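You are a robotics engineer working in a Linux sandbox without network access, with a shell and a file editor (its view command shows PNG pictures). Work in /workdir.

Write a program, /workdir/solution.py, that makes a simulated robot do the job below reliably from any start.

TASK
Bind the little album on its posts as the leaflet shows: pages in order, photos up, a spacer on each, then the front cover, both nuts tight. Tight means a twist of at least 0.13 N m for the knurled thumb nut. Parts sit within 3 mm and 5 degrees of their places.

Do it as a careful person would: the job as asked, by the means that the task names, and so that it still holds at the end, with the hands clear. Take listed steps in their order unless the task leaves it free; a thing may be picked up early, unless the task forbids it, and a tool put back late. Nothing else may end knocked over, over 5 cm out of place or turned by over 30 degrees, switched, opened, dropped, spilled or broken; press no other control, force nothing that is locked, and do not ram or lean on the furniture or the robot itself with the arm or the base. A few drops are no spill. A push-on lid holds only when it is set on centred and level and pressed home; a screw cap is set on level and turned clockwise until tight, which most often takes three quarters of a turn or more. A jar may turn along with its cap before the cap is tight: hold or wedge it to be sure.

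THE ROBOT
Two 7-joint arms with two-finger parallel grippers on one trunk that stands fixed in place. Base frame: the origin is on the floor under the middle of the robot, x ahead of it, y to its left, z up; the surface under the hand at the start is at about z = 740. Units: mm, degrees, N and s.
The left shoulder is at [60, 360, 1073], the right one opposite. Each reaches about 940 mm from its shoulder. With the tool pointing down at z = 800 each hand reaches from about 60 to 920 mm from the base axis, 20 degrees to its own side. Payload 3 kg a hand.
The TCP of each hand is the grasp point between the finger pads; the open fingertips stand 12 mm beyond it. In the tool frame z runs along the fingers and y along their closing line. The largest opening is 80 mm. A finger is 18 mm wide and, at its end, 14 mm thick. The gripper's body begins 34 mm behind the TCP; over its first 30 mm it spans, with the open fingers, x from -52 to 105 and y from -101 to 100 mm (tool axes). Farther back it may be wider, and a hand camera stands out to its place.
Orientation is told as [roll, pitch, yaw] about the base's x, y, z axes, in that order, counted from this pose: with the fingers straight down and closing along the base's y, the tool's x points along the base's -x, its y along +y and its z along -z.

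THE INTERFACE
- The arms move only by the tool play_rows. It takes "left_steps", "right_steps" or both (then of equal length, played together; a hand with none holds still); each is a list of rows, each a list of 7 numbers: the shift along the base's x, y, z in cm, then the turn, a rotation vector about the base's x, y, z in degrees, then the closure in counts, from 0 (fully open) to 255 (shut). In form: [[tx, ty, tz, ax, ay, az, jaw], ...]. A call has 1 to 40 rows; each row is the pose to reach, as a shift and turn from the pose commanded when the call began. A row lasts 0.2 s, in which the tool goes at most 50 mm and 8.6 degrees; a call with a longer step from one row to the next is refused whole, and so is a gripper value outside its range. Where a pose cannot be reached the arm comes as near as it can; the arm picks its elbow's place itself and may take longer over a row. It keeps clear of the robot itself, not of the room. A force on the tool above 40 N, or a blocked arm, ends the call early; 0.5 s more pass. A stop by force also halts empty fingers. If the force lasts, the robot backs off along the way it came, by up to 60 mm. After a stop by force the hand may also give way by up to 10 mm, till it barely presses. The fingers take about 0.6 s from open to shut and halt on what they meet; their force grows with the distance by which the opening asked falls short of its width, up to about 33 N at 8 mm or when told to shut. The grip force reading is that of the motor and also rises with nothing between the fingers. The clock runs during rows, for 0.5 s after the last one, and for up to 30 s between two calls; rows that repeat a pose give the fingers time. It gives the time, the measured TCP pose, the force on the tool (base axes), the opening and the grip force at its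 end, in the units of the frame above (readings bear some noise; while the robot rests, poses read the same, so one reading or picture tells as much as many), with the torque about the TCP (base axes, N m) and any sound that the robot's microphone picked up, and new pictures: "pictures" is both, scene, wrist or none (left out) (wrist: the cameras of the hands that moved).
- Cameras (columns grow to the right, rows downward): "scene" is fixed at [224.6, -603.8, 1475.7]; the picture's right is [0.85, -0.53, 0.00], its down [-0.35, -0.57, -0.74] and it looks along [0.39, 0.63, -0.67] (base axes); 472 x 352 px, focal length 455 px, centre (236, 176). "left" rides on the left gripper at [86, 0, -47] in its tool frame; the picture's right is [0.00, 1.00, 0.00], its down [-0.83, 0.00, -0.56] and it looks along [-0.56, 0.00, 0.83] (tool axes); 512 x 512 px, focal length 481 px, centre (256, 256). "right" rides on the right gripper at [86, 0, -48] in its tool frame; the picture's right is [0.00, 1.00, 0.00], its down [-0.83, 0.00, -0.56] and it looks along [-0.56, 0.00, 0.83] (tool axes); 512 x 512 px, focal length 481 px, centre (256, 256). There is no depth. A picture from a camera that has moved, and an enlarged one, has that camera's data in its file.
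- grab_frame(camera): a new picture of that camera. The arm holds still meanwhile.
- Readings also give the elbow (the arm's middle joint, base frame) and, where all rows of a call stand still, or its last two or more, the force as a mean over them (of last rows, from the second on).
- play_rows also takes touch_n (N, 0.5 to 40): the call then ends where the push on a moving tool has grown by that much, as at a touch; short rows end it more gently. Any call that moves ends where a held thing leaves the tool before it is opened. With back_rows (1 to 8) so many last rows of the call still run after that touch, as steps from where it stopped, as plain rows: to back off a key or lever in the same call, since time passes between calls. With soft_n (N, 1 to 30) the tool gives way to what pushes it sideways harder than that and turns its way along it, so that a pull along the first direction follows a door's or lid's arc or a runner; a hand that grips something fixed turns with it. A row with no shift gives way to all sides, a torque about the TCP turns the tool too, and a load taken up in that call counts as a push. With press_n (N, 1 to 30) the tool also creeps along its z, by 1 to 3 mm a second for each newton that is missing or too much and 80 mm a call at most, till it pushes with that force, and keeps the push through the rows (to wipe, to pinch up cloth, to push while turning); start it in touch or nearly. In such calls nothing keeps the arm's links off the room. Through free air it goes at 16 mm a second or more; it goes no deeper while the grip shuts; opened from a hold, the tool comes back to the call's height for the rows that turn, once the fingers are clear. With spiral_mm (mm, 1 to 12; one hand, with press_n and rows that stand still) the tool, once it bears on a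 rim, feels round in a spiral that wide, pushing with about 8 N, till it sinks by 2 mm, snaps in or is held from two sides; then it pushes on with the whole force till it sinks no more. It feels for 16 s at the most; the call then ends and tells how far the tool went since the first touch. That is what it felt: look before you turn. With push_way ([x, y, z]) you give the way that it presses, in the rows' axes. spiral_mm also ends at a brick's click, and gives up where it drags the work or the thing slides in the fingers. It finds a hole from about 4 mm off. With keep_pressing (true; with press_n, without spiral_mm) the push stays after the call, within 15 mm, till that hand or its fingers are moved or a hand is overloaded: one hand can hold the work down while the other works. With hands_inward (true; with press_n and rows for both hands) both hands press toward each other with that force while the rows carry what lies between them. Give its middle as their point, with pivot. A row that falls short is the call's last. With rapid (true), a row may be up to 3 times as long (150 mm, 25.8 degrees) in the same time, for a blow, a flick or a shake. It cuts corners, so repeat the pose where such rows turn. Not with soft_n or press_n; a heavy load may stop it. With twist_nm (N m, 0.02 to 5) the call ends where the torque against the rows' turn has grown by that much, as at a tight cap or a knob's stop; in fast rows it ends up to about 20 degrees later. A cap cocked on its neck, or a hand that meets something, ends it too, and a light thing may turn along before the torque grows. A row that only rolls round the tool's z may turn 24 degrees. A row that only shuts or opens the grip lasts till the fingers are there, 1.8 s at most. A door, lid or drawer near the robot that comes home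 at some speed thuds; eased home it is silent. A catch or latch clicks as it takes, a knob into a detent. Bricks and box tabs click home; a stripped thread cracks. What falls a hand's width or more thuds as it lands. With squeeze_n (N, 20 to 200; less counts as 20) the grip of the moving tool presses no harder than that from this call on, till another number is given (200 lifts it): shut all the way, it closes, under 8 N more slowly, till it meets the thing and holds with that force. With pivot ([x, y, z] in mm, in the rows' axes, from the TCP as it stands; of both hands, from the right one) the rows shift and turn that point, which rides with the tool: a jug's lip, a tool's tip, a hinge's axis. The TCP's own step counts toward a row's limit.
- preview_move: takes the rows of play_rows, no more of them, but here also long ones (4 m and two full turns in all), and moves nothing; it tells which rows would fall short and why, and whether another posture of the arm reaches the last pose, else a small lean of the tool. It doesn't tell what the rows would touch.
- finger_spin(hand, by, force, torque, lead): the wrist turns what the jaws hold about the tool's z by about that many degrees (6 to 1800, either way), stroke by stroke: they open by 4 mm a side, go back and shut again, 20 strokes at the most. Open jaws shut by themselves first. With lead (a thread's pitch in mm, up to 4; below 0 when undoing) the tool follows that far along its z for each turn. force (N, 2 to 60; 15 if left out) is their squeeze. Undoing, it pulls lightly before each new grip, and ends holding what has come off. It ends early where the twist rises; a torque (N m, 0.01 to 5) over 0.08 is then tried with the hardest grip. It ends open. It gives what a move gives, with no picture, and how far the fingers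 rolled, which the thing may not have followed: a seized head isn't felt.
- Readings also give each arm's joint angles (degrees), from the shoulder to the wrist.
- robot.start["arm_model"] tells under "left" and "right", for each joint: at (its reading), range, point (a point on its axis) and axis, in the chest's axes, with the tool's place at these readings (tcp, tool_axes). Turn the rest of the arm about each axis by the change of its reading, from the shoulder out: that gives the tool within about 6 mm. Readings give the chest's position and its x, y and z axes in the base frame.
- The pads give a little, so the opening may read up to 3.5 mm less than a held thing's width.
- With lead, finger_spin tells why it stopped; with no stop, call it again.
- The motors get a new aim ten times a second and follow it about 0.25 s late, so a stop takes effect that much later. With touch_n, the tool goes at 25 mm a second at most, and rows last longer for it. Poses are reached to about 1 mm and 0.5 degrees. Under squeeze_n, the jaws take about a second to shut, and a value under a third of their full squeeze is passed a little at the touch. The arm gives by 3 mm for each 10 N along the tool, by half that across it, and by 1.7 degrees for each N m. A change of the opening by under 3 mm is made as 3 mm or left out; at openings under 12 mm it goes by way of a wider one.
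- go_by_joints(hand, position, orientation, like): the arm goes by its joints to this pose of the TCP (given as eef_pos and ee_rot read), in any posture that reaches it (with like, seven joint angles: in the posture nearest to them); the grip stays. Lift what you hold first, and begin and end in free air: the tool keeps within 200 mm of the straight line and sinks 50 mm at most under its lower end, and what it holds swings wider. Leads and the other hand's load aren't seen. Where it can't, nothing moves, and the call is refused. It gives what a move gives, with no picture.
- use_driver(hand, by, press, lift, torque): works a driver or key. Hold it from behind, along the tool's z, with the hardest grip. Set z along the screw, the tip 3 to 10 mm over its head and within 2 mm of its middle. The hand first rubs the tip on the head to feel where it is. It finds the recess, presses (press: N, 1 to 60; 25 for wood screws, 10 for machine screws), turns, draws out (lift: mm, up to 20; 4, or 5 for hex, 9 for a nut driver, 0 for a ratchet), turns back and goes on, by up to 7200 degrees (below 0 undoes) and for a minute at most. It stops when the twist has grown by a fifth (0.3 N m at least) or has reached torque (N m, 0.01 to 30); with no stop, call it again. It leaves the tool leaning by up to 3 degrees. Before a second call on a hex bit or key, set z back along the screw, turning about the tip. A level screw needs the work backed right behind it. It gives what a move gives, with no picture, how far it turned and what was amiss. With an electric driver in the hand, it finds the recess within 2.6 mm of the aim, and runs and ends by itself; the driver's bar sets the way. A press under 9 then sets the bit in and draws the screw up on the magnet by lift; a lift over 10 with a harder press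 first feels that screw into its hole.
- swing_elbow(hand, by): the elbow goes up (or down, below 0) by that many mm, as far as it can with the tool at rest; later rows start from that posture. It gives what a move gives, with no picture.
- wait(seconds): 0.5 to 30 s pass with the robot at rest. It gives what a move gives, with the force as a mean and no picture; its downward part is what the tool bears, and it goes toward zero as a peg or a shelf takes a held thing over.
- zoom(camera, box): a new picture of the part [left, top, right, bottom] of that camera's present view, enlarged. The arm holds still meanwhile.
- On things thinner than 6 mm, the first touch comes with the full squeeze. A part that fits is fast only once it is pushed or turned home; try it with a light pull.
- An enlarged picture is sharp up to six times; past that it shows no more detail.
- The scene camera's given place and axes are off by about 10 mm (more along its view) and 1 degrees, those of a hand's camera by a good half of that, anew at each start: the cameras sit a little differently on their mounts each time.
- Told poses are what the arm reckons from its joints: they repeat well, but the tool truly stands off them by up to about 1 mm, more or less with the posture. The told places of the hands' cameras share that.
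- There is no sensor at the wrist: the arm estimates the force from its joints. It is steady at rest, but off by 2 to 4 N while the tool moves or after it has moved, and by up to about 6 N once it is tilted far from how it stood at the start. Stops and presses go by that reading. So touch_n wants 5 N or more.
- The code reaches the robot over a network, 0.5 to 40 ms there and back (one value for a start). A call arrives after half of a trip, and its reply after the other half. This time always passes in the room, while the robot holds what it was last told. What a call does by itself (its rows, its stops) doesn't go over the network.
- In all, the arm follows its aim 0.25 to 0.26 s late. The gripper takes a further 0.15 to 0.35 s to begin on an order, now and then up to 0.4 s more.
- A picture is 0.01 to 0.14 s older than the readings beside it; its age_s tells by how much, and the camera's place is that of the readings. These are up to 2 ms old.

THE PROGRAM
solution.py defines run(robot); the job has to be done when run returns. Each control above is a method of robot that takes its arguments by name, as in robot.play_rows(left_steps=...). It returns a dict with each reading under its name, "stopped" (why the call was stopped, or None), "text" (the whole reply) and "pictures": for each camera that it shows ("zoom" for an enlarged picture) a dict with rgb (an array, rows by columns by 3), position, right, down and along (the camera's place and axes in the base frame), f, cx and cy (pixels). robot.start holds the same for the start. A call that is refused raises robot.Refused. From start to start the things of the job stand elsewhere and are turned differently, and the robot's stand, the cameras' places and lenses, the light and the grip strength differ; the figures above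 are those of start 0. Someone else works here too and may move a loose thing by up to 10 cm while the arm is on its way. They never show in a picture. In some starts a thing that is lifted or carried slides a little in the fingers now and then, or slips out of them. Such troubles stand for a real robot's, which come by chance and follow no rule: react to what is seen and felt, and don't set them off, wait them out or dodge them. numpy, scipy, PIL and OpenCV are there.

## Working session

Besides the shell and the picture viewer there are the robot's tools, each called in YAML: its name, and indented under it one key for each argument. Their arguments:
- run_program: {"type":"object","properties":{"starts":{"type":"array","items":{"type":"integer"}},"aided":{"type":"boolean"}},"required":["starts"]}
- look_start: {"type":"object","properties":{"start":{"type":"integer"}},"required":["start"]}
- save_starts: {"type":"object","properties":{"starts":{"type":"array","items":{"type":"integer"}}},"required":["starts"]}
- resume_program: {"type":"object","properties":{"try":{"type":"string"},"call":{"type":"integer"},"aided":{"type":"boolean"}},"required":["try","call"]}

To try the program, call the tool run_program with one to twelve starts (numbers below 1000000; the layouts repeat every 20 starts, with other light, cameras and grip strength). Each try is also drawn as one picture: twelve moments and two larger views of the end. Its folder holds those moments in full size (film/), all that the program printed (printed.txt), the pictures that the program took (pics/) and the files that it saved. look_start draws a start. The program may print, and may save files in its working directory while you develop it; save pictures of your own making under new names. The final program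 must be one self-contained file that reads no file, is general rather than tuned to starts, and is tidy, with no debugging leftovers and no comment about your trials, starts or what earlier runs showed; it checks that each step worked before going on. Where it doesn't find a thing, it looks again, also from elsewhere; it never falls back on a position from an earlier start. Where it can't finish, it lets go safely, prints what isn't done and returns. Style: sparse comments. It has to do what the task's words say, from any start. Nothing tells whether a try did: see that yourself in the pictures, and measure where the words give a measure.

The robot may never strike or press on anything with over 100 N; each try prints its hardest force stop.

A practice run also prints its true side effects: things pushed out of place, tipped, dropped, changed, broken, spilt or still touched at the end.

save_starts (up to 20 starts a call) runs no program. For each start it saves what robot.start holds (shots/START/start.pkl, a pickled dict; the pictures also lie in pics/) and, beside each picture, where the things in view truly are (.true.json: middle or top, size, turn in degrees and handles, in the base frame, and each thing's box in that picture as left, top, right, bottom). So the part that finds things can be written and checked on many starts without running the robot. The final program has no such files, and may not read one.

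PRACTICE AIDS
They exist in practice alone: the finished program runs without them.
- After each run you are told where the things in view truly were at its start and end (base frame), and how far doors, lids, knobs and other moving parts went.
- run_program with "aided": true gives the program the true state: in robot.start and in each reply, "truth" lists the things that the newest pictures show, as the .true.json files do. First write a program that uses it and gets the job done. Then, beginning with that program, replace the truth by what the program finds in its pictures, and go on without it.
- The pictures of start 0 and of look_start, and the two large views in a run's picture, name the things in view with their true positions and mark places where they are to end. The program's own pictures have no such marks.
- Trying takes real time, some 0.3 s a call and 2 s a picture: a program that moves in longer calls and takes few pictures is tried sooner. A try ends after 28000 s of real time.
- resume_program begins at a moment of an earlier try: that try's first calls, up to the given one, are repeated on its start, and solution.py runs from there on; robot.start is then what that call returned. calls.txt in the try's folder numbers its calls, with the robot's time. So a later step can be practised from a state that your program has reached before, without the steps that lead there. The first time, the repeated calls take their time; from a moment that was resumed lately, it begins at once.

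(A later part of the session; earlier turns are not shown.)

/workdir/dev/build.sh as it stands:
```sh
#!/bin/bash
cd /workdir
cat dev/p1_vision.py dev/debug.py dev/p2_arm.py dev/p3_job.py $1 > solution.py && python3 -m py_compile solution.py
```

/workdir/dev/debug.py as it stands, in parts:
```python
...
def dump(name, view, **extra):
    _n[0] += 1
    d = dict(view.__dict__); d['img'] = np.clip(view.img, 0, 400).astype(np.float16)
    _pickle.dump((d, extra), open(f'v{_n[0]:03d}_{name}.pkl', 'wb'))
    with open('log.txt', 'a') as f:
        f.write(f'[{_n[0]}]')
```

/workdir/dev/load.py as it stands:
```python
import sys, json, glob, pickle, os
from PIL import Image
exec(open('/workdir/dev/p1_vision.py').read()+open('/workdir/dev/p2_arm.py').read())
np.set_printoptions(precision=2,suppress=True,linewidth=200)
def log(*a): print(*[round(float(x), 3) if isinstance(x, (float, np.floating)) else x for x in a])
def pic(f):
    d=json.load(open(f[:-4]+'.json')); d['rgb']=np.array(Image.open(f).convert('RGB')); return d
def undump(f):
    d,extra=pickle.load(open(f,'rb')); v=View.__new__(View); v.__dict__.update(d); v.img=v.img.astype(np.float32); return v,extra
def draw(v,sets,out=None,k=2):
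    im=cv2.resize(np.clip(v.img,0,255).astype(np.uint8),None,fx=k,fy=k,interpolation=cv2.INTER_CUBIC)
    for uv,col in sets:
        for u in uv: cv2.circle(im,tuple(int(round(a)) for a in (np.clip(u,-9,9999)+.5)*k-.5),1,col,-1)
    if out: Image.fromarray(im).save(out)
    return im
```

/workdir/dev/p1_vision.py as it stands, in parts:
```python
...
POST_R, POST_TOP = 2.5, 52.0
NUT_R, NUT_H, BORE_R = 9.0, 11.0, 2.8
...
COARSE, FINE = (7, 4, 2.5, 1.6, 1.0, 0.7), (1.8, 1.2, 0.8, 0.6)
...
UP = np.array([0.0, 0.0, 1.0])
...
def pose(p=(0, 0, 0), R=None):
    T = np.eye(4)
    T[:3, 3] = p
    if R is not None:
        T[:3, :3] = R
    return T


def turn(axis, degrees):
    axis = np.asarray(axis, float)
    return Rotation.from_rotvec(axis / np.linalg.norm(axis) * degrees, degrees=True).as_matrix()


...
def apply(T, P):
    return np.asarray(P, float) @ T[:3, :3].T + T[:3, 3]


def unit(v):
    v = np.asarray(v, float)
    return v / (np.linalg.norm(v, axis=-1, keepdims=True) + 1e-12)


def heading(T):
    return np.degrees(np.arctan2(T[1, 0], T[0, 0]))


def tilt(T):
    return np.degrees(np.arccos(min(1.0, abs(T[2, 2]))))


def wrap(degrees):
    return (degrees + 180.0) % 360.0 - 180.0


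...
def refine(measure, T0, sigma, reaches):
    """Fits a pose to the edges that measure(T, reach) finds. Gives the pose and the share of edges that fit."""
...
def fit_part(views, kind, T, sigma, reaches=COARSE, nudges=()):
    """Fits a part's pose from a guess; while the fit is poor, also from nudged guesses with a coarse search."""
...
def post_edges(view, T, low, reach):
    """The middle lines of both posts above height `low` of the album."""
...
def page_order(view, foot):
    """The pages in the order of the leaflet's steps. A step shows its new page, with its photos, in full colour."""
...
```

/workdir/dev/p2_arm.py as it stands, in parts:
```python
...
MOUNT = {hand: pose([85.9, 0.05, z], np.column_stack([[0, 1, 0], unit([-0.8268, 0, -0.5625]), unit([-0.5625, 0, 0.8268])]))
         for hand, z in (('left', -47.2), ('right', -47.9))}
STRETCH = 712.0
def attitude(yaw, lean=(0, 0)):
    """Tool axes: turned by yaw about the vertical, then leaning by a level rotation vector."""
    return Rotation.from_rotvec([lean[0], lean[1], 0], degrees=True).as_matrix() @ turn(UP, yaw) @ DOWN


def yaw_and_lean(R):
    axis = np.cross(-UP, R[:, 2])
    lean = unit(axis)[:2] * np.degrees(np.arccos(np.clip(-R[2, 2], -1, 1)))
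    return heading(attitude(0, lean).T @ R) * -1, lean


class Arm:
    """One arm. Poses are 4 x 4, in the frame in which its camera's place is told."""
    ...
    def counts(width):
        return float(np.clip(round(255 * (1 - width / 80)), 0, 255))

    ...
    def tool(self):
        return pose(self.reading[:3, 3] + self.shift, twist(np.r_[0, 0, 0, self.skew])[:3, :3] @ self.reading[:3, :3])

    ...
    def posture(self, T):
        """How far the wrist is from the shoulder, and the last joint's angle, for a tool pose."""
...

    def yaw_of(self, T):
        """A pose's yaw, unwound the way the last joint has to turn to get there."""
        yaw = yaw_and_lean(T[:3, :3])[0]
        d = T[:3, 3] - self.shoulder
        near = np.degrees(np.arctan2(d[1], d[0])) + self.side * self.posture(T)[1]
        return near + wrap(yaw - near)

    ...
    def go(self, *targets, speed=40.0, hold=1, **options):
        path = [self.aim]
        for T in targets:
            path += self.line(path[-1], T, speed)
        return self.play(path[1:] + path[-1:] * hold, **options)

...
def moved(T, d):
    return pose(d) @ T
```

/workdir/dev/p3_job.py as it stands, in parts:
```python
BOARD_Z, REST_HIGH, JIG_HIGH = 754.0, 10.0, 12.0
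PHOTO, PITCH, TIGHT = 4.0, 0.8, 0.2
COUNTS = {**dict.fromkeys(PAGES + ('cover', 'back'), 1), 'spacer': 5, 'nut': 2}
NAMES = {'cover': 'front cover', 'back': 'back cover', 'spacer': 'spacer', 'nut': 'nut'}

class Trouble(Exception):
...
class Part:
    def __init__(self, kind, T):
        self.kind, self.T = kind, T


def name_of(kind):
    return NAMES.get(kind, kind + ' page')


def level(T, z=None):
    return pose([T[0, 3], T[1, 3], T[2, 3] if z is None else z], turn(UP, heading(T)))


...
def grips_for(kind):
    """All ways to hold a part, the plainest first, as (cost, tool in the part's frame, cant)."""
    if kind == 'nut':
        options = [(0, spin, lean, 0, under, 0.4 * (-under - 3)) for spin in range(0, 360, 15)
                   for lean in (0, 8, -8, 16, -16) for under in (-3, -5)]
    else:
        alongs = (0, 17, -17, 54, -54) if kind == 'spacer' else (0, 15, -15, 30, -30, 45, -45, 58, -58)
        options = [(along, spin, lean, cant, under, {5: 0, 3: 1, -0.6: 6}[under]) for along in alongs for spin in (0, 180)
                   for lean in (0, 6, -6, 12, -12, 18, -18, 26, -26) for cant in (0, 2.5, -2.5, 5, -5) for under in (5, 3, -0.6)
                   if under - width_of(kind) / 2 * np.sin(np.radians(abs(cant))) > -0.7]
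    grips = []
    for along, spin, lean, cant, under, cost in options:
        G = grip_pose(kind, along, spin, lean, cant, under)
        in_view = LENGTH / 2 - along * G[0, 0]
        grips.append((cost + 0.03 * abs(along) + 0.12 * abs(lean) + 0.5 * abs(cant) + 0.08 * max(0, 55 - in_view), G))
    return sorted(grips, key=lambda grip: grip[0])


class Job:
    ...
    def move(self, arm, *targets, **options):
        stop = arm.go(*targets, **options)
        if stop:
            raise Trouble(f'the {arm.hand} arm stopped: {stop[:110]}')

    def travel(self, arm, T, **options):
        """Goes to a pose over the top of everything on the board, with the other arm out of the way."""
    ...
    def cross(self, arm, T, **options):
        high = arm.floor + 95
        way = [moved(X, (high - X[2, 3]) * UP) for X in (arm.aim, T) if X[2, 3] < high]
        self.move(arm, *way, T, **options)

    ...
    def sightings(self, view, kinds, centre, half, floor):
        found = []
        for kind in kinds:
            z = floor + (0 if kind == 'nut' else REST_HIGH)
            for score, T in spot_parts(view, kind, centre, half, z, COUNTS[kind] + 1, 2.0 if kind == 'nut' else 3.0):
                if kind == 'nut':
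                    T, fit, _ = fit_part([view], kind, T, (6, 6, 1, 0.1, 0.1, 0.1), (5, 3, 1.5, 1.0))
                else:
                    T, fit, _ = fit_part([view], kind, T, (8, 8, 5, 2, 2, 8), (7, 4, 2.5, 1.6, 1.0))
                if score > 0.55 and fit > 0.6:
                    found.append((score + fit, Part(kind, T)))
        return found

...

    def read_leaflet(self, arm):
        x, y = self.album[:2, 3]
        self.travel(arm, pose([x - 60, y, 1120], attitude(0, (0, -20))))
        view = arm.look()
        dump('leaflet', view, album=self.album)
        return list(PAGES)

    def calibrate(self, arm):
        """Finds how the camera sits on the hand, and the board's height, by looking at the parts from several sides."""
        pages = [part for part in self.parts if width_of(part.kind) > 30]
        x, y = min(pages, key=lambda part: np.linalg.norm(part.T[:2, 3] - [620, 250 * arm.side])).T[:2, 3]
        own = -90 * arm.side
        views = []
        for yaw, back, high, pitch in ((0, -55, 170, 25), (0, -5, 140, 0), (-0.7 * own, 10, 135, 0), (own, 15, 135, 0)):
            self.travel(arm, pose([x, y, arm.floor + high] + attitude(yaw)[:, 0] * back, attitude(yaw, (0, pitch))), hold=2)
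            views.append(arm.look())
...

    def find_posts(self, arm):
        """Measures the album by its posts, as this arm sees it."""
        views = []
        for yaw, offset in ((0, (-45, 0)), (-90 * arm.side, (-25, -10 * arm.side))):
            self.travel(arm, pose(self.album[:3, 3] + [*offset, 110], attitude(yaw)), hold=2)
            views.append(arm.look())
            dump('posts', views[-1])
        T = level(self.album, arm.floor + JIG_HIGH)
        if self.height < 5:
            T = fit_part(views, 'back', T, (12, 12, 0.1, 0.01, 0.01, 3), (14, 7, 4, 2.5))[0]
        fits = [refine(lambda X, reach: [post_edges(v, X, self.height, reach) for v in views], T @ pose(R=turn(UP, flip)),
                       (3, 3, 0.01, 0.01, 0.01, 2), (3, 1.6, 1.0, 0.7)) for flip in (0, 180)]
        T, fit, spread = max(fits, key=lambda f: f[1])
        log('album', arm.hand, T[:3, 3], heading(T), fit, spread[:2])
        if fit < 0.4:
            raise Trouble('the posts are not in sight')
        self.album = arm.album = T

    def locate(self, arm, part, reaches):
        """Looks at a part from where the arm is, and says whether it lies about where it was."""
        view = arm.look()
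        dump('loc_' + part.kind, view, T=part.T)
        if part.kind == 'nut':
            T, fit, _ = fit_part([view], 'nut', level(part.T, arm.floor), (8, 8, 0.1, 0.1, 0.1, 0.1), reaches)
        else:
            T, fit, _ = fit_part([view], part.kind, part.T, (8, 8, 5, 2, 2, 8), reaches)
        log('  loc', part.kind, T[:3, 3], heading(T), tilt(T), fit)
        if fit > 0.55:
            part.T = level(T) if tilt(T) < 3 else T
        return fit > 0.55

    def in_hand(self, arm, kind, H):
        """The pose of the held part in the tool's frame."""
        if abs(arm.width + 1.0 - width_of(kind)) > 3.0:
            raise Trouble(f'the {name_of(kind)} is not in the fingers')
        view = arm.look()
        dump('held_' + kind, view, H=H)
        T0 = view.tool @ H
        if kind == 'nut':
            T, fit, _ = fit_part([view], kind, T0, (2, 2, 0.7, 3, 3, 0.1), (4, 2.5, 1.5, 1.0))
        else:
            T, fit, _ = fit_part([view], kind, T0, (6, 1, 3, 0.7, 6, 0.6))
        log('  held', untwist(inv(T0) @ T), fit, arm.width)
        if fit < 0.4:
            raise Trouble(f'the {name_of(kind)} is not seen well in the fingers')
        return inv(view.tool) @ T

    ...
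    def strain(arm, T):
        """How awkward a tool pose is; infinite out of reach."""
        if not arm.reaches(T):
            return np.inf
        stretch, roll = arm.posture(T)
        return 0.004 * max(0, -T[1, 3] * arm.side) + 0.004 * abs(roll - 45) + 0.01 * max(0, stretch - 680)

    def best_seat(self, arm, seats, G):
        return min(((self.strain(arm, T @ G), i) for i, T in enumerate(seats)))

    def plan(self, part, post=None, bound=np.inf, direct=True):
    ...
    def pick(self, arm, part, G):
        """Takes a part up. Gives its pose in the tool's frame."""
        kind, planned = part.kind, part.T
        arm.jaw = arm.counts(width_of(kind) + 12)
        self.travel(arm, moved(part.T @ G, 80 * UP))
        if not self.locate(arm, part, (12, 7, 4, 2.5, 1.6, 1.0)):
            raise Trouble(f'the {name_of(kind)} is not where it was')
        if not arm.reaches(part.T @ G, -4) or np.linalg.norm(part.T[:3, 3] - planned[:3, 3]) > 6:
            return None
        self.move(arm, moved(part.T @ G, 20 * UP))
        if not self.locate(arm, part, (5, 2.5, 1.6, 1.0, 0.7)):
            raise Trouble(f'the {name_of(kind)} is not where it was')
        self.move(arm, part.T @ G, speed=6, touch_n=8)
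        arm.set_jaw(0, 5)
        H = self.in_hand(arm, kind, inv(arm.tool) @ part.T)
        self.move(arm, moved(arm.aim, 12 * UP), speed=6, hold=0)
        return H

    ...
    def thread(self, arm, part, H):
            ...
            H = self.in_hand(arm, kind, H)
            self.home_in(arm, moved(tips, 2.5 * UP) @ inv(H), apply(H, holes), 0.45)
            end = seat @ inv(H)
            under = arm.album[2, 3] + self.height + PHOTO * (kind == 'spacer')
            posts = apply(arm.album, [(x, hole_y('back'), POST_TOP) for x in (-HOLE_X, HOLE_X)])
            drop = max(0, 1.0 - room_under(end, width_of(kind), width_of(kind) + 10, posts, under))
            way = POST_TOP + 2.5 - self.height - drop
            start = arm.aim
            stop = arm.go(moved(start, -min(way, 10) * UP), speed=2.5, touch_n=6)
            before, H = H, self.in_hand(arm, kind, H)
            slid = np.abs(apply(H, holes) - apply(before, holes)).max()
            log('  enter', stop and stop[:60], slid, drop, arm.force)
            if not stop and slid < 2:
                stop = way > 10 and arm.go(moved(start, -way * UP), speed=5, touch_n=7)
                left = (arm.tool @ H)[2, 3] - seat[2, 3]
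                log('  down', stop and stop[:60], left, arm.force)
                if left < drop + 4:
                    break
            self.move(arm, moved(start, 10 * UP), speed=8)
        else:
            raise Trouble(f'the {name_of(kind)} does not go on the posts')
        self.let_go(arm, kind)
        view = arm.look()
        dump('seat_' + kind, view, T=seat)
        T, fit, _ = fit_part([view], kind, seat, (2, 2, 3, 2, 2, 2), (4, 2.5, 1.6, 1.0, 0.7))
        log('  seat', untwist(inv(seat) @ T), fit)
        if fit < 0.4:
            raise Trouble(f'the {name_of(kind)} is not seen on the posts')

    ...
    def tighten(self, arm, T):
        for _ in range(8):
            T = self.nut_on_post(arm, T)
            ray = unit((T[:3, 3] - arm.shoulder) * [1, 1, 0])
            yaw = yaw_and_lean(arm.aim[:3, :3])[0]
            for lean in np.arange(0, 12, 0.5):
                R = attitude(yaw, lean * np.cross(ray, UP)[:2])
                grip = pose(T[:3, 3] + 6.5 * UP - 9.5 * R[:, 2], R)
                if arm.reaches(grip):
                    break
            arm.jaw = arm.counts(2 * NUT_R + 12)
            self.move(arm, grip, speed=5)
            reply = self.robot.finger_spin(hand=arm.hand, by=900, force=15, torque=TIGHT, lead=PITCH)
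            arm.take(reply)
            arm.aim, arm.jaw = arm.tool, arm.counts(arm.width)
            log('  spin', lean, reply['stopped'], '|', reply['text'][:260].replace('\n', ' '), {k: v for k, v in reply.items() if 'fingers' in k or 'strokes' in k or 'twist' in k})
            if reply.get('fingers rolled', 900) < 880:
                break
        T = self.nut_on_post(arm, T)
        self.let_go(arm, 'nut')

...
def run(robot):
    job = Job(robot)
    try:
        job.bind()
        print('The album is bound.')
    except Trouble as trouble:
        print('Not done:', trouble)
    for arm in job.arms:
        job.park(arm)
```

```bash
cd /workdir; python3 - <<'E'
s=open('dev/p3_job.py').read()
def rep(a,b,n=1):
    global s
    assert s.count(a)>=1,a
    s=s.replace(a,b)
def between(a,b,new):
    global s
    i=s.index(a); j=s.index(b,i); s=s[:i]+new+s[j:]
rep("PHOTO, PITCH, TIGHT = 4.0, 0.8, 0.2","PITCH, TIGHT = 0.8, 0.2")
rep("T, fit, _ = fit_part","T, fit = fit_part")
rep("{5: 0, 3: 1, -0.6: 6}[under]","depths[under]")
rep("for under in (5, 3, -0.6)","for under in depths")
rep("        alongs = (0,","        depths = {8: 0, 6: 1, 4: 2.5, 2: 4, -0.6: 8}\n        alongs = (0,")
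rep("for lean in (0, 8, -8, 16, -16) for under in (-3, -5)]","for lean in (0, 8, -8, 16, -16) for under in (-2, -4)]")
rep("0.4 * (-under - 3)","0.4 * (-under - 2)")
between("    def read_leaflet","    def calibrate",'''    def read_leaflet(self, arm):
        x, y = self.album[:2, 3]
        for back, aside in ((60, 0), (90, -50), (90, 50), (20, 0)):
            self.travel(arm, arm.within_reach(pose([x - back, y + aside, 1120], attitude(0, (0, -20)))))
            view = arm.look()
            dump('leaflet', view, album=self.album)
            order = page_order(view, self.album[:3, 3] + [210, 0, 0])
            if order:
                return order
        raise Trouble('the leaflet could not be read')

''')
between("    def find_posts","    def in_hand",'''    def find_posts(self, arm):
        """Measures the album by its posts, with the hand turned as it is when it brings a part."""
        def look(yaw, eye):
            R = attitude(yaw)
            self.travel(arm, arm.within_reach(pose(eye - R @ (MOUNT[arm.hand] @ arm.fix)[:3, 3], R)), hold=2)
            view = arm.look()
            dump('posts', view)
            return view

        def fit_posts(views, T, reaches):
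            return refine(lambda X, reach: [post_edges(v, X, self.height, reach) for v in views], T,
                          (5, 5, 0.01, 0.01, 0.01, 2), reaches)

        T = level(self.album, arm.floor + JIG_HIGH)
        if arm.album is None:
            view = look(0, T[:3, 3] + [-95, 0, 175])
            T = fit_part([view], 'back', T, (12, 12, 0.1, 0.01, 0.01, 3), (14, 7, 4, 2.5))[0]
            T = max((fit_posts([view], T @ pose(R=turn(UP, a)), (3, 1.6, 1.0)) for a in (0, 180)), key=lambda f: f[1])[0]
        end = arm.side * np.sign(T[1, 0])
        views = [look(heading(T) + 90 + 90 * end + wrap(0), apply(T, [end * 88, y, POST_TOP + 97])) for y in (22, -18)]
        T, fit = fit_posts(views, T, (5, 3, 1.6, 1.0, 0.7))
        log('album', arm.hand, T[:3, 3], heading(T), fit)
        if fit < 0.4:
            raise Trouble('the posts are not in sight')
        self.album = arm.album = T

    def locate(self, arm, part, reaches):
        """Looks at a part from where the arm is, and says whether it lies about where it was."""
        view = arm.look()
        dump('loc_' + part.kind, view, T=part.T)
        if part.kind == 'nut':
            T, fit = fit_part([view], 'nut', level(part.T, arm.floor), (8, 8, 0.1, 0.1, 0.1, 0.1), reaches)
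        else:
            T, fit = fit_part([view], part.kind, part.T, (8, 8, 5, 2, 2, 8), reaches, [(x, 0, 0, 0, 0, 0) for x in (0, 9, -9)])
        log('  loc', part.kind, T[:3, 3], heading(T), tilt(T), fit)
        if fit > 0.55:
            part.T = level(T) if tilt(T) < 3 else T
            for rest in self.rests:
                if rest.kind == part.kind and np.linalg.norm(rest.T[:3, 3] - T[:3, 3]) < 16 and T[2, 3] > arm.floor + 7:
                    rest.T = rest.T if rest.sure else level(T)
                    rest.sure = True
        return fit > 0.55

''')
rep(" + 90 + 90 * end + wrap(0)"," + 90 + 90 * end")
rep("        self.kind, self.T = kind, T\n","        self.kind, self.T, self.sure = kind, T, False\n")
rep("T, fit = fit_part([view], kind, T0, (6, 1, 3, 0.7, 6, 0.6))",
    "T, fit = fit_part([view], kind, T0, (6, 1, 3, 0.7, 4, 0.3), FINE, SLIDES)")
rep("NAMES = {","SLIDES = [(x, 0, z, 0, a, 0) for x, z, a in ((0, 0, 0), (0, -6, 0), (8, 0, 0), (-8, 0, 0), (0, 0, 9), (0, 0, -9),\n                                             (0, 0, 18), (0, 0, -18), (16, 0, 0), (-16, 0, 0))]\nNAMES = {")
rep("self.travel(arm, moved(part.T @ G, 80 * UP))","self.travel(arm, arm.within_reach(moved(part.T @ G, 100 * UP + 6 * (part.T @ G)[:3, 0])))")
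rep("""        self.move(arm, part.T @ G, speed=6, touch_n=8)
""","""        if arm.go(part.T @ G, speed=6, touch_n=8) and arm.tool[2, 3] > (part.T @ G)[2, 3] + 2.5:
            raise Trouble(f'the fingers met something beside the {name_of(kind)}')
""")
rep("""        return min(((self.strain(arm, T @ G), i) for i, T in enumerate(seats)))
""","""        \"\"\"The cost of the best seat and its number. The camera is to be on the arm's own side.\"\"\"
        turned = [1 - arm.side * (T @ G)[1, 0] for T in seats]
        return min((self.strain(arm, T @ G) + (a if len(seats) > 2 or a < 1 else np.inf), i)
                   for i, (T, a) in enumerate(zip(seats, turned)))
""")
rep("speed=2.5, touch_n=6)","speed=2.5, touch_n=8)")
rep("speed=5, touch_n=7)","speed=5, touch_n=12)")
rep("fit_part([view], kind, seat, (2, 2, 3, 2, 2, 2), (4, 2.5, 1.6, 1.0, 0.7))","fit_part([view], kind, seat, (2, 2, 3, 2, 2, 2), FINE, SLIDES[:1])")
open('dev/p3_job.py','w').write(s)
s=open('dev/p2_arm.py').read()
rep("    def yaw_of(self, T):",'''    def within_reach(self, T):
        """The same pose, leaning toward the shoulder as far as the arm needs it to."""
        axis = np.cross(T[:3, 3] - self.shoulder, UP)
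        for lean in np.arange(0, 40, 0.5):
            X = pose(T[:3, 3], turn(axis, lean) @ T[:3, :3])
            if self.posture(X)[0] < STRETCH:
                break
        return X

    def yaw_of(self, T):''')
open('dev/p2_arm.py','w').write(s)
s=open('dev/p3_job.py').read()
between("            ray = unit((T[:3, 3] - arm.shoulder)","            arm.jaw = arm.counts(2 * NUT_R + 12)",'''            grip = arm.within_reach(pose(T[:3, 3] + 15 * UP, attitude(yaw_and_lean(arm.aim[:3, :3])[0])))
            grip = pose(T[:3, 3] + 5.5 * UP - 9.5 * grip[:3, 2], grip[:3, :3])
''')
rep("log('  spin', lean,","log('  spin', tilt(grip),")
rep("        print('Not done:', trouble)","        print('Not done:', trouble)\n        log('FAIL', trouble)")
open('dev/p3_job.py','w').write(s)
E
dev/build.sh; python3 - <<'E'
exec(open('/workdir/dev/load.py').read())
class R: pass
r=R(); r.start=pickle.load(open('/workdir/shots/2/start.pkl','rb')); BOARD_Z=754
a=Arm(r,'right'); X=a.within_reach(pose([805,-20,830],attitude(90))); print(X[:3,2],tilt(X))
T=pose([600,0,766],turn(UP,-90))
for side in (1,-1):
    end=side*np.sign(T[1,0]); print(side,apply(T,[end*88,22,0]),attitude(heading(T)+90+90*end)[:,0])
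E
```

```text
[ 0.1   0.04 -0.99] 6.000000000000086
1 [622.  88. 766.] [-0.  1.  0.]
-1 [622. -88. 766.] [ 0. -1.  0.]
```

run_program:
  starts: [2,10,7]

```text
start 2: the program ran to its end; ended at 775 s after 338 calls; force stops 0; side effects: none; picture: runs/009_start2/film.png
truly, at the start (base frame, mm): red album page middle [595.0, -280.0, 767.0], turned -90.0 degrees; spacer strip middle [655.0, 255.0, 766.0], turned 0.0 degrees; yellow album page middle [485.0, 140.0, 767.0], turned -90.0 degrees; spacer strip middle [655.0, 310.0, 766.0], turned 0.0 degrees; green album page middle [705.0, 140.0, 767.0], turned -90.0 degrees; spacer strip middle [655.0, -395.0, 766.0], turned 0.0 degrees; teal album page middle [485.0, -280.0, 767.0], turned -90.0 degrees; spacer strip middle [655.0, -450.0, 766.0], turned 0.0 degrees; pink album page middle [595.0, 140.0, 767.0], turned -90.0 degrees; spacer strip middle [465.0, -70.0, 766.0], turned -90.0 degrees; front cover middle [705.0, -280.0, 766.0], turned -90.0 degrees; knurled thumb nut middle [546.0, -25.0, 759.0], turned 76.0 degrees; knurled thumb nut middle [530.0, -105.0, 759.0], turned -90.0 degrees; back cover middle [635.0, -70.0, 792.0], turned -90.0 degrees; album leaflet middle [894.0, -70.0, 873.0], turned -90.0 degrees; grey project board middle [595.0, -70.0, 755.0], turned -90.0 degrees
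truly, at the end (base frame, mm): red album page middle [635.0, -70.0, 773.0], turned -90.0 degrees; spacer strip middle [655.0, -70.0, 775.0], turned -90.0 degrees; yellow album page middle [635.0, -70.0, 780.0], turned -90.0 degrees; spacer strip middle [655.0, -70.0, 782.0], turned -90.0 degrees; green album page middle [635.0, -70.0, 787.0], turned -90.0 degrees; spacer strip middle [655.0, -70.0, 796.0], turned 90.0 degrees; teal album page middle [635.0, -70.0, 794.0], turned -90.0 degrees; spacer strip middle [655.0, -70.0, 803.0], turned 90.0 degrees; pink album page middle [635.0, -70.0, 801.0], turned -90.0 degrees; spacer strip middle [656.0, -70.0, 789.0], turned -90.0 degrees; front cover middle [635.0, -70.0, 807.0], turned -90.0 degrees; knurled thumb nut middle [655.0, -20.0, 814.0], turned -59.0 degrees; knurled thumb nut middle [655.0, -120.0, 814.0], turned -51.0 degrees; red twine middle [712.0, 412.0, 745.0]
The album is bound.

start 10: the program ran to its end; ended at 772 s after 337 calls; force stops 0; side effects: none; picture: runs/009_start10/film.png
truly, at the start (base frame, mm): red album page middle [645.0, -330.0, 767.0], turned -90.0 degrees; spacer strip middle [705.0, 205.0, 766.0], turned 0.0 degrees; yellow album page middle [535.0, 90.0, 767.0], turned -90.0 degrees; spacer strip middle [705.0, 260.0, 766.0], turned 0.0 degrees; green album page middle [755.0, 90.0, 767.0], turned -90.0 degrees; spacer strip middle [705.0, -445.0, 766.0], turned 0.0 degrees; teal album page middle [535.0, -330.0, 767.0], turned -90.0 degrees; spacer strip middle [705.0, -500.0, 766.0], turned 0.0 degrees; pink album page middle [645.0, 90.0, 767.0], turned -90.0 degrees; spacer strip middle [515.0, -120.0, 766.0], turned -90.0 degrees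; front cover middle [755.0, -330.0, 766.0], turned -90.0 degrees; knurled thumb nut middle [598.0, -91.0, 759.0], turned 132.0 degrees; knurled thumb nut middle [580.0, -155.0, 759.0], turned -90.0 degrees; back cover middle [685.0, -120.0, 792.0], turned -90.0 degrees; grey project board middle [645.0, -120.0, 755.0], turned -90.0 degrees
truly, at the end (base frame, mm): red album page middle [686.0, -120.0, 773.0], turned -90.0 degrees; spacer strip middle [706.0, -120.0, 796.0], turned -90.0 degrees; yellow album page middle [686.0, -120.0, 780.0], turned -90.0 degrees; spacer strip middle [706.0, -120.0, 803.0], turned -90.0 degrees; green album page middle [686.0, -119.0, 787.0], turned -90.0 degrees; teal album page middle [686.0, -120.0, 794.0], turned -90.0 degrees; pink album page middle [686.0, -120.0, 801.0], turned -90.0 degrees; spacer strip middle [706.0, -120.0, 789.0], turned -90.0 degrees; front cover middle [686.0, -120.0, 807.0], turned -90.0 degrees; knurled thumb nut middle [706.0, -170.0, 814.0], turned 173.0 degrees; knurled thumb nut middle [706.0, -70.0, 814.0], turned -40.0 degrees
The album is bound.

start 7: the program ran to its end; ended at 211 s after 129 calls; force stops 0; side effects: none; picture: runs/009_start7/film.png
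truly, at the start (base frame, mm): red album page middle [745.0, -280.0, 767.0], turned -90.0 degrees; spacer strip middle [805.0, 255.0, 766.0], turned 0.0 degrees; yellow album page middle [635.0, 140.0, 767.0], turned -90.0 degrees; spacer strip middle [805.0, 310.0, 766.0], turned 0.0 degrees; green album page middle [855.0, 140.0, 767.0], turned -90.0 degrees; spacer strip middle [805.0, -395.0, 766.0], turned 0.0 degrees; teal album page middle [635.0, -280.0, 767.0], turned -90.0 degrees; spacer strip middle [805.0, -450.0, 766.0], turned 0.0 degrees; pink album page middle [745.0, 140.0, 767.0], turned -90.0 degrees; spacer strip middle [615.0, -70.0, 766.0], turned -90.0 degrees; front cover middle [855.0, -280.0, 766.0], turned -90.0 degrees; knurled thumb nut middle [680.0, -35.0, 759.0], turned -90.0 degrees; knurled thumb nut middle [679.0, -95.0, 759.0], turned -105.0 degrees; grey project board middle [745.0, -70.0, 755.0], turned -90.0 degrees; back cover middle [785.0, -70.0, 792.0], turned -90.0 degrees
truly, at the end (base frame, mm): red album page middle [785.0, -69.0, 773.0], turned -90.0 degrees; spacer strip middle [805.0, 255.0, 766.0], turned 0.0 degrees; yellow album page middle [785.0, -69.0, 780.0], turned -90.0 degrees; spacer strip middle [805.0, 310.0, 766.0], turned 0.0 degrees; green album page middle [855.0, 140.0, 767.0], turned -90.0 degrees; teal album page middle [635.0, -280.0, 767.0], turned -90.0 degrees; spacer strip middle [805.0, -69.0, 782.0], turned 90.0 degrees; pink album page middle [745.0, 140.0, 767.0], turned -90.0 degrees; spacer strip middle [615.0, -70.0, 766.0], turned -90.0 degrees; front cover middle [855.0, -280.0, 766.0], turned -90.0 degrees; knurled thumb nut middle [680.0, -35.0, 759.0], turned -90.0 degrees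; knurled thumb nut middle [679.0, -95.0, 759.0], turned -105.0 degrees
Not done: the green page is out of reach
```

```bash
cd /workdir; sed 's/^\(\[[0-9]*\]\)*//' runs/009_start2/log.txt | cut -c1-130 | grep -v "^  loc\|leaflet\|^parts" | awk '!/held/ || NR>95' | head -60;  grep -A60 "^.*nut \(right\|left\)" runs/009_start2/log.txt | cut -c1-420 | head -44; grep -v "^\[[0-9]*\]  \(loc\|held\)" runs/009_start7/log.txt | tail -8 | cut -c1-150
```

```text
calib left [ 5.37 -0.29  0.98 -0.33 -0.01 -0.24] [0.43 0.54 0.31] 0.2 10 753.54
album left [635.12 -70.38 765.41] -89.88 0.7
calib right [-4.9   7.55  0.35 -0.18 -0.02 -0.08] [0.44 0.64 0.32] 0.21 10 756.02
album right [635.8  -70.79 767.87] -90.19 0.68
red right  3.44 [0. 0. 8.] [ 0.  0. -1.] t 86.9
red right  0.94 [0. 0. 4.] [ 0.  0. -1.] t 89.7
  home 0 0.34
  enter None 0.29 11.79 [0.2 0.2 1.4]
  down None 11.67 [ 1.7 -1.8  0.6]
  seat [ 0.01  0.08  0.39  0.25  0.02 -0.01] 0.89
spacer left  0.82 [0. 0. 4.] [ 0.  0. -1.] t 64.3
  home 1 0.35
  enter None 0.89 13.02 [1.7 0.9 1.2]
  down None 12.83 [1.1 1.6 1.4]
  seat [-0.31 -0.12  0.71  0.1  -0.11 -0.18] 0.88
yellow left  1.1 [0. 0. 4.] [ 0.  0. -1.] t 140.8
  home 0 0.3
  enter None 0.31 9.89 [ 0.2 -1.4  1.4]
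  down None 10.08 [-0.7 -0.6  1. ]
  seat [ 0.53  0.32  0.85  0.34 -0.06  0.06] 0.72
spacer left  0.84 [0. 0. 4.] [ 0.  0. -1.] t 163.0
  home 1 0.18
  enter None 1.88 13.51 [0.7 0.6 2.1]
  down None 12.78 [1.2 0.3 1.1]
  seat [-0.83 -0.32  2.09 -0.03  0.58 -0.25] 0.7
green left  1.14 [0. 0. 4.] [ 0.  0. -1.] t 189.6
green left  1.14 [0. 0. 4.] [ 0.  0. -1.] t 192.2
  home 0 0.41
  enter None 0.28 9.37 [ 1.2 -0.5  0.3]
  down None 9.51 [-0.2 -0.3  0.8]
  seat [ 0.34 -0.12  0.35  0.42 -0.19  0.1 ] 0.78
spacer left  1.29 [0. 0. 4.] [ 0.  0. -1.] t 212.7
spacer left  1.31 [0. 0. 4.] [ 0.  0. -1.] t 215.0
  home 0 0.18
  enter None 0.21 12.89 [1.6 0.3 2. ]
  down None 13.43 [0.5 0.3 2.7]
  seat [ 0.34 -0.41  0.79 -0.07 -0.1   0.02] 0.87
teal left  2.1 [0. 0. 4.] [ 0.  0. -1.] t 235.2
teal right  1.93 [0. 0. 6.] [ 0.  0. -1.] t 115.3
  home 0 0.35
  enter None 0.02 7.99 [ 1.2  1.3 -1.1]
  down stopped in row 4 (right hand): the force on the tool changed 16.81 [ 0.8 -0.6 -0.4]
  home 0 0.36
  enter None 0.03 8.31 [ 1.6 -0.8  0. ]
  down None 8.96 [ 0.5 -0.4  0.9]
  seat [ 0.07  0.45 -0.44  0.93  0.03 -0.04] 0.9
spacer right  1.63 [0. 0. 6.] [ 0.  0. -1.] t 272.9
spacer right  0.63 [0. 0. 4.] [ 0.  0. -1.] t 276.6
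  home 0 0.29
  enter None 0.17 12.87 [ 2.8 -0.3 -0.1]
  down None 13.32 [ 1.6  0.3 -0.2]
  seat [-0.25 -0.03  0.26 -0.07  0.09  0.17] 0.82
pink left  1.13 [0. 0. 4.] [ 0.  0. -1.] t 243.3
  home 2 0.15
  enter None 0.73 10.27 [-1.3  0.3  1.6]
  down None 10.46 [-1.2  0.2  1.4]
  seat [ 0.27  0.39  0.21  0.45 -0.12 -0.14] 0.86
spacer right  1.65 [0. 0. 6.] [ 0.  0. -1.] t 300.5
spacer right  0.65 [0. 0. 4.] [ 0.  0. -1.] t 332.5
  home 1 0.31
nut left  0.64 [ 0.  0. 14.] [ 0.  0. -1.] t 329.8
[86]  loc nut [546.33 -25.56 753.53] 0.0 0.0 0.93
nut left  0.62 [ 0.  0. 14.] [ 0.  0. -1.] t 385.8
[87]  loc nut [546.43 -25.69 753.53] 0.0 0.0 0.93
[88]  loc nut [546.26 -25.51 753.56] 0.0 0.0 0.95
[89]  held [ 0.05 -0.52  0.21  0.03  1.57 -0.  ] 1.0 16.7
[90]  held [-0.24 -0.1   0.12 -0.46  0.1   0.  ] 1.0 16.7
  home 0 0.2
  nut on stopped in row 9 (left hand): the force on the tool changed  4.41 [ 0.6 -1.1  2.5]
[91]  nut at [-50.22  20.15  47.92] 0.91
  spin 0.0 None | t: 466.1 left_eef_pos: [654.4, -20.1, 826.9] left_ee_rot: [-0.6, 0.3, -90.7] left_ft_force: [0.9, 0.7, 1.5] left_mean force: [0.91, 0.78, 1.6] left_torque: [-0.07, 0.2, -0.17] left_width: 27.3 left_grip_force: 0.1 left_joint angles: [18.5, 47.1, 17.3, 87.1, -1 {'fingers rolled': 900.0, 'strokes': 7}
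[92]  nut at [-50.41  19.89  46.09] 0.97
  spin 0.0 None | t: 527.6 left_eef_pos: [654.7, -19.7, 824.4] left_ee_rot: [0.0, 0.1, -90.5] left_ft_force: [0.2, -2.4, 0.2] left_mean force: [0.18, -2.37, 0.19] left_torque: [0.29, -0.12, -0.09] left_width: 26.4 left_grip_force: 0.1 left_joint angles: [19.6, 46.7, 15.8, 87.9, {'fingers rolled': 900.0, 'strokes': 7}
[93]  nut at [-50.35  19.53  44.16] 0.98
  spin 0.0 the twist at the wrist rose to the torque asked for | t: 572.9 left_eef_pos: [654.6, -20.8, 824.3] left_ee_rot: [0.0, -0.1, -80.7] left_ft_force: [1.2, -1.0, -0.2] left_mean force: [1.4, -1.02, -0.16] left_torque: [0.21, 0.1, -0.13] left_width: 27.0 left_grip_force: 0.1 left_joint angles: [20.9, 46.5, 14.2, 88.0, {'fingers rolled': 383.0, 'strokes': 6}
[94]  nut at [-50.04  19.37  43.47] 0.94
nut right  1.23 [ 0.  0. 16.] [ 0.  0. -1.] t 381.8
[95]  loc nut [ 530.46 -105.35  756.02] 0.0 0.0 0.93
nut right  0.52 [ 0.  0. 14.] [ 0.  0. -1.] t 583.9
[96]  loc nut [ 530.55 -105.51  756.02] 0.0 0.0 0.92
[97]  loc nut [ 530.3  -105.6   756.03] 0.0 0.0 1.0
[98]  held [ 0.52  0.15  0.17  0.04 -0.05  0.  ] 1.0 17.1
[99]  held [-0.07 -0.02  0.04  0.23  0.27 -0.  ] 1.0 17.1
  home 2 0.02
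  nut on stopped in row 9 (right hand): the force on the tool changed 4.81 [1.7 1.5 0. ]
[100]  nut at [50.73 20.28 47.8 ] 0.98
  spin 0.0 None | t: 659.9 left_eef_pos: [429.5, 470.6, 1060.0] left_ee_rot: [0.0, 0.1, -0.2] left_ft_force: [0.5, 0.3, -0.1] left_mean force: [0.59, 0.22, -0.14] left_torque: [-0.08, -0.14, -0.1] left_width: 27.0 left_grip_force: 0.1 left_joint angles: [-11.0, -28.0, -5.4, 148 {'fingers rolled': 900.0, 'strokes': 6}
[101]  nut at [50.17 20.77 45.42] 0.94
  spin 0.0 None | t: 720.6 left_eef_pos: [429.5, 470.6, 1060.0] left_ee_rot: [0.0, 0.1, -0.2] left_ft_force: [0.9, 0.6, -0.2] left_mean force: [0.86, 0.66, -0.18] left_torque: [-0.16, -0.02, -0.18] left_width: 27.0 left_grip_force: 0.1 left_joint angles: [-11.0, -28.0, -5.4, 14 {'fingers rolled': 900.0, 'strokes': 6}
[102]  nut at [49.81 20.5  43.82] 0.97
  spin 0.0 the twist at the wrist rose to the torque asked for | t: 767.8 left_eef_pos: [429.5, 470.6, 1060.0] left_ee_rot: [0.0, 0.1, -0.2] left_ft_force: [0.2, -0.8, 0.0] left_mean force: [0.11, -0.88, -0.02] left_torque: [-0.1, -0.04, -0.15] left_width: 27.0 left_grip_force: 0.0 left_joint angles: [-11.0, -28.0, -5.4, 14 {'fingers rolled': 494.0, 'strokes': 5}
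[103]  nut at [50.07 19.88 42.21] 0.8
[30]  seat [-0.32 -0.34  0.7   0.07  0.32  0.03] 0.9
spacer right  1.48 [-17.   0.   4.] [ 0.  0. -1.] t 170.4
spacer right  1.47 [-17.   0.   4.] [ 0.  0. -1.] t 176.7
  home 2 0.42
  enter None 0.72 12.75 [ 0.9 -0.2  3.2]
  down None 12.9 [1.1 0.  0.6]
[37]  seat [ 1.06  0.06  0.22 -0.02 -0.46 -0.24] 0.87
FAIL the green page is out of reach
```

View /workdir/runs/009_start2/film.png

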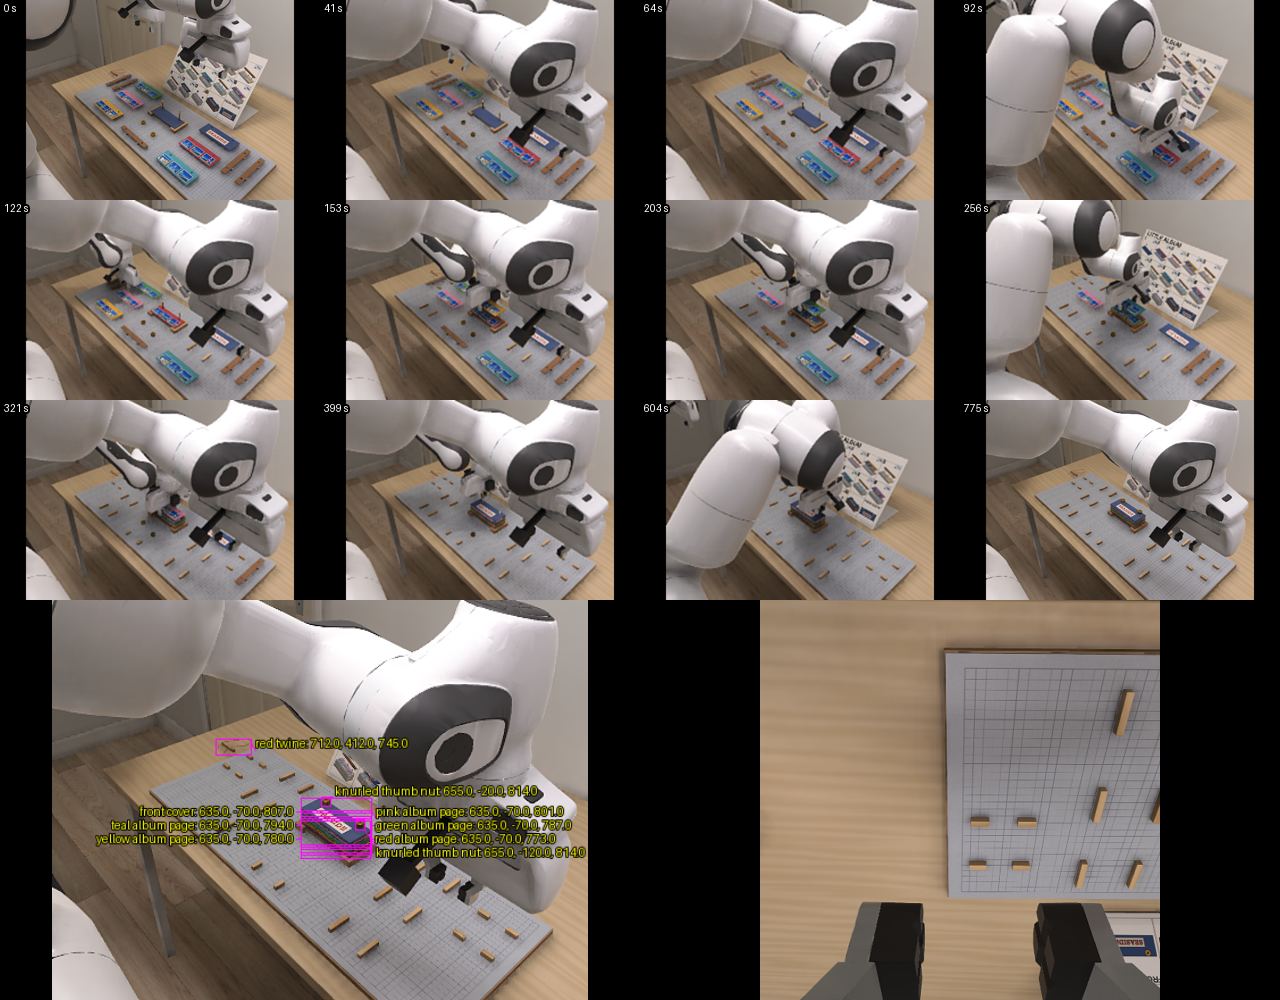

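```bash
cd /workdir; grep -n spin runs/009_start2/calls.txt | tr '\n' ';'; cat > solution.py <<'E'
import numpy as np
def run(robot):
    def nut():
        r=robot.grab_frame(camera='right')
        return [(t['yaw'],t['foot_top_z']) for t in r['truth'] if 'nut' in t['name'] and t['centre'][1]<-100], [k for t in r['truth'] if 'nut' in t['name'] for k in t if k not in ('name','centre','size','yaw','tilt','foot_top_z','box')]
    print(nut())
    for tq in (0.13,0.2,0.2,0.3,0.4,0.5,0.7,1.0):
        r=robot.finger_spin(hand='right',by=200,force=15,torque=tq,lead=0.8)
        print(tq,r['stopped'],r['fingers rolled'],r['strokes'],[l for l in r['text'].split('\n') if not l.startswith(('left','right','chest','t:','fingers','strokes','stopped'))],nut())
E
```

```text
295:295 466.1 s finger_spin;298:298 527.6 s finger_spin;301:301 572.9 s finger_spin;328:328 659.9 s finger_spin;331:331 720.6 s finger_spin;334:334 767.8 s finger_spin;
```

resume_program:
  try: "009_start2"
  call: 334
  aided: true

```text
start 2: the program ran to its end; ended at 930 s after 17 calls; force stops 0; side effects: none; picture: runs/010_start2/film.png
truly, at the start (base frame, mm): red album page middle [595.0, -280.0, 767.0], turned -90.0 degrees; spacer strip middle [655.0, 255.0, 766.0], turned 0.0 degrees; yellow album page middle [485.0, 140.0, 767.0], turned -90.0 degrees; spacer strip middle [655.0, 310.0, 766.0], turned 0.0 degrees; green album page middle [705.0, 140.0, 767.0], turned -90.0 degrees; spacer strip middle [655.0, -395.0, 766.0], turned 0.0 degrees; teal album page middle [485.0, -280.0, 767.0], turned -90.0 degrees; spacer strip middle [655.0, -450.0, 766.0], turned 0.0 degrees; pink album page middle [595.0, 140.0, 767.0], turned -90.0 degrees; spacer strip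 middle [465.0, -70.0, 766.0], turned -90.0 degrees; front cover middle [705.0, -280.0, 766.0], turned -90.0 degrees; knurled thumb nut middle [546.0, -25.0, 759.0], turned 76.0 degrees; knurled thumb nut middle [530.0, -105.0, 759.0], turned -90.0 degrees; back cover middle [635.0, -70.0, 792.0], turned -90.0 degrees; album leaflet middle [894.0, -70.0, 873.0], turned -90.0 degrees; grey project board middle [595.0, -70.0, 755.0], turned -90.0 degrees
truly, at the end (base frame, mm): red album page middle [635.0, -70.0, 773.0], turned -90.0 degrees; spacer strip middle [655.0, -70.0, 775.0], turned -90.0 degrees; yellow album page middle [635.0, -70.0, 780.0], turned -90.0 degrees; spacer strip middle [655.0, -70.0, 782.0], turned -90.0 degrees; green album page middle [635.0, -70.0, 787.0], turned -90.0 degrees; teal album page middle [635.0, -70.0, 794.0], turned -90.0 degrees; pink album page middle [635.0, -70.0, 801.0], turned -90.0 degrees; front cover middle [635.0, -70.0, 807.0], turned -91.0 degrees; knurled thumb nut middle [655.0, -20.0, 814.0], turned -59.0 degrees; knurled thumb nut middle [655.0, -120.0, 814.0], turned -60.0 degrees; back cover middle [635.0, -70.0, 792.0], turned -90.0 degrees; grey project board middle [595.0, -70.0, 755.0], turned -90.0 degrees; album leaflet middle [894.0, -70.0, 873.0], turned -90.0 degrees; red twine middle [712.0, 412.0, 745.0]
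([(-51.0, [808.0, 819.0])], [])
0.13 the twist at the wrist rose to the torque asked for 2.0 2 [] ([(-52.0, [808.0, 819.0])], [])
0.2 None 200.0 3 [] ([(-53.0, [808.0, 819.0])], [])
0.2 the twist at the wrist rose to the torque asked for 164.0 5 [] ([(-56.0, [808.0, 819.0])], [])
0.3 None 200.0 3 [] ([(-57.0, [808.0, 819.0])], [])
0.4 None 200.0 3 [] ([(-58.0, [808.0, 819.0])], [])
0.5 None 200.0 3 [] ([(-59.0, [808.0, 819.0])], [])
0.7 None 200.0 3 [] ([(-59.0, [808.0, 819.0])], [])
1.0 None 200.0 2 [] ([(-60.0, [808.0, 819.0])], [])
```

```bash
cd /workdir; cat > solution.py <<'E'
import numpy as np
def run(robot):
    def nut():
        r=robot.grab_frame(camera='right')
        return [t['yaw'] for t in r['truth'] if 'nut' in t['name'] and t['centre'][1]<-100]
    def rows(a,jaw,n=3,hold=2,**k):
        return robot.play_rows(right_steps=[[0,0,0,0,0,-a*min(1,(i+1)/n),jaw] for i in range(n+hold)],**k)
    print(nut())
    for jaw in (160,255,160,255):
        rows(0,160); rows(-12,160); rows(2,160); r=rows(0,jaw,hold=4)
        out=[(r['right_ee_rot'][2],r['right_torque'][2])]
        for i in range(7):
            r=rows(3,jaw); out.append((r['right_ee_rot'][2],r['right_torque'][2]))
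        print(jaw,r['right_width'],r['right_grip_force'],out,nut())
        rows(0,160); rows(-11,160)
    for tw in (0.1,0.13,0.16,0.2,0.25):
        rows(0,160); rows(-12,160); r0=rows(2,160); rows(0,255,hold=4)
        r=rows(30,255,n=20,twist_nm=tw); d=r['right_ee_rot'][2]-r0['right_ee_rot'][2]
        print(tw,r['stopped'] and r['stopped'][:90],round(d,1),r['right_torque'][2],nut())
        rows(0,160); rows(10+d,160,n=5)
    for jaw in (160,255):
        rows(0,160); rows(12,160); rows(-2,160); r=rows(0,jaw,hold=4)
        out=[(r['right_ee_rot'][2],r['right_torque'][2])]
        for i in range(12):
            r=rows(-3,jaw); out.append((r['right_ee_rot'][2],r['right_torque'][2],*(nut() if jaw>200 else [])))
        print('undo',jaw,out)
        rows(0,160); rows(26,160,n=5)
E
```

```text
(no output)
```

resume_program:
  try: "009_start2"
  call: 334
  aided: true

```text
start 2: the program ran to its end; ended at 969 s after 145 calls; force stops 0; side effects: none; picture: runs/011_start2/film.png
truly, at the start (base frame, mm): red album page middle [595.0, -280.0, 767.0], turned -90.0 degrees; spacer strip middle [655.0, 255.0, 766.0], turned 0.0 degrees; yellow album page middle [485.0, 140.0, 767.0], turned -90.0 degrees; spacer strip middle [655.0, 310.0, 766.0], turned 0.0 degrees; green album page middle [705.0, 140.0, 767.0], turned -90.0 degrees; spacer strip middle [655.0, -395.0, 766.0], turned 0.0 degrees; teal album page middle [485.0, -280.0, 767.0], turned -90.0 degrees; spacer strip middle [655.0, -450.0, 766.0], turned 0.0 degrees; pink album page middle [595.0, 140.0, 767.0], turned -90.0 degrees; spacer strip middle [465.0, -70.0, 766.0], turned -90.0 degrees; front cover middle [705.0, -280.0, 766.0], turned -90.0 degrees; knurled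 thumb nut middle [546.0, -25.0, 759.0], turned 76.0 degrees; knurled thumb nut middle [530.0, -105.0, 759.0], turned -90.0 degrees; back cover middle [635.0, -70.0, 792.0], turned -90.0 degrees; album leaflet middle [894.0, -70.0, 873.0], turned -90.0 degrees; grey project board middle [595.0, -70.0, 755.0], turned -90.0 degrees
truly, at the end (base frame, mm): red album page middle [635.0, -70.0, 773.0], turned -90.0 degrees; yellow album page middle [635.0, -70.0, 780.0], turned -90.0 degrees; green album page middle [635.0, -70.0, 787.0], turned -90.0 degrees; teal album page middle [635.0, -70.0, 794.0], turned -90.0 degrees; pink album page middle [635.0, -70.0, 801.0], turned -90.0 degrees; front cover middle [634.0, -70.0, 807.0], turned -90.0 degrees; knurled thumb nut middle [655.0, -20.0, 814.0], turned -58.0 degrees; knurled thumb nut middle [655.0, -120.0, 814.0], turned -31.0 degrees; back cover middle [635.0, -70.0, 792.0], turned -90.0 degrees; grey project board middle [595.0, -70.0, 755.0], turned -90.0 degrees; album leaflet middle [894.0, -70.0, 873.0], turned -90.0 degrees; red twine middle [712.0, 412.0, 745.0]
[-51.0]
160 28.5 0.1 [(21.8, 0.04), (18.8, 0.03), (15.5, -0.07), (12.6, 0.15), (9.9, 0.02), (6.5, 0.11), (3.9, 0.0), (0.6, -0.13)] [-51.0]
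255 16.1 27.8 [(21.6, -0.06), (18.8, 0.03), (16.0, 0.24), (13.0, 0.23), (9.8, 0.11), (7.1, 0.16), (3.9, 0.15), (0.9, 0.21)] [-64.0]
160 30.1 0.0 [(21.8, 0.17), (18.7, -0.13), (15.9, 0.01), (12.4, 0.06), (9.8, -0.12), (6.6, 0.11), (3.6, -0.05), (0.8, -0.04)] [-64.0]
255 16.1 27.5 [(21.6, -0.07), (18.8, 0.09), (15.7, 0.09), (12.9, 0.06), (9.9, 0.09), (6.9, -0.08), (3.8, 0.26), (0.9, 0.26)] [-64.0]
0.1 stopped in row 2 (right hand): the torque grew by the amount asked; the commanded pose is  -0.9 -0.04 [-64.0]
0.13 stopped in row 2 (right hand): the torque grew by the amount asked; the commanded pose is  -1.1 -0.1 [-64.0]
0.16 stopped in row 4 (right hand): the torque grew by the amount asked; the commanded pose is  -4.8 0.16 [-64.0]
0.2 stopped in row 3 (right hand): the torque grew by the amount asked; the commanded pose is  -1.4 -0.01 [-64.0]
0.25 stopped in row 17 (right hand): the torque grew by the amount asked; the commanded pose is -24.2 0.15 [-65.0]
undo 160 [(3.3, -0.02), (6.2, 0.09), (9.1, 0.11), (12.1, 0.24), (15.1, 0.02), (18.2, -0.03), (21.4, -0.14), (24.1, 0.0), (27.3, -0.02), (30.2, 0.07), (33.2, 0.17), (36.1, -0.08), (39.5, 0.09)]
undo 255 [(3.4, 0.11), (6.0, -0.23, -64.0), (8.9, -0.18, -61.0), (12.3, -0.12, -58.0), (15.1, 0.01, -55.0), (18.0, -0.12, -52.0), (21.1, -0.1, -49.0), (24.2, -0.1, -46.0), (27.3, -0.2, -43.0), (30.1, -0.17, -40.0), (33.3, -0.07, -37.0), (36.3, 0.0, -34.0), (39.3, -0.06, -31.0)]
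```

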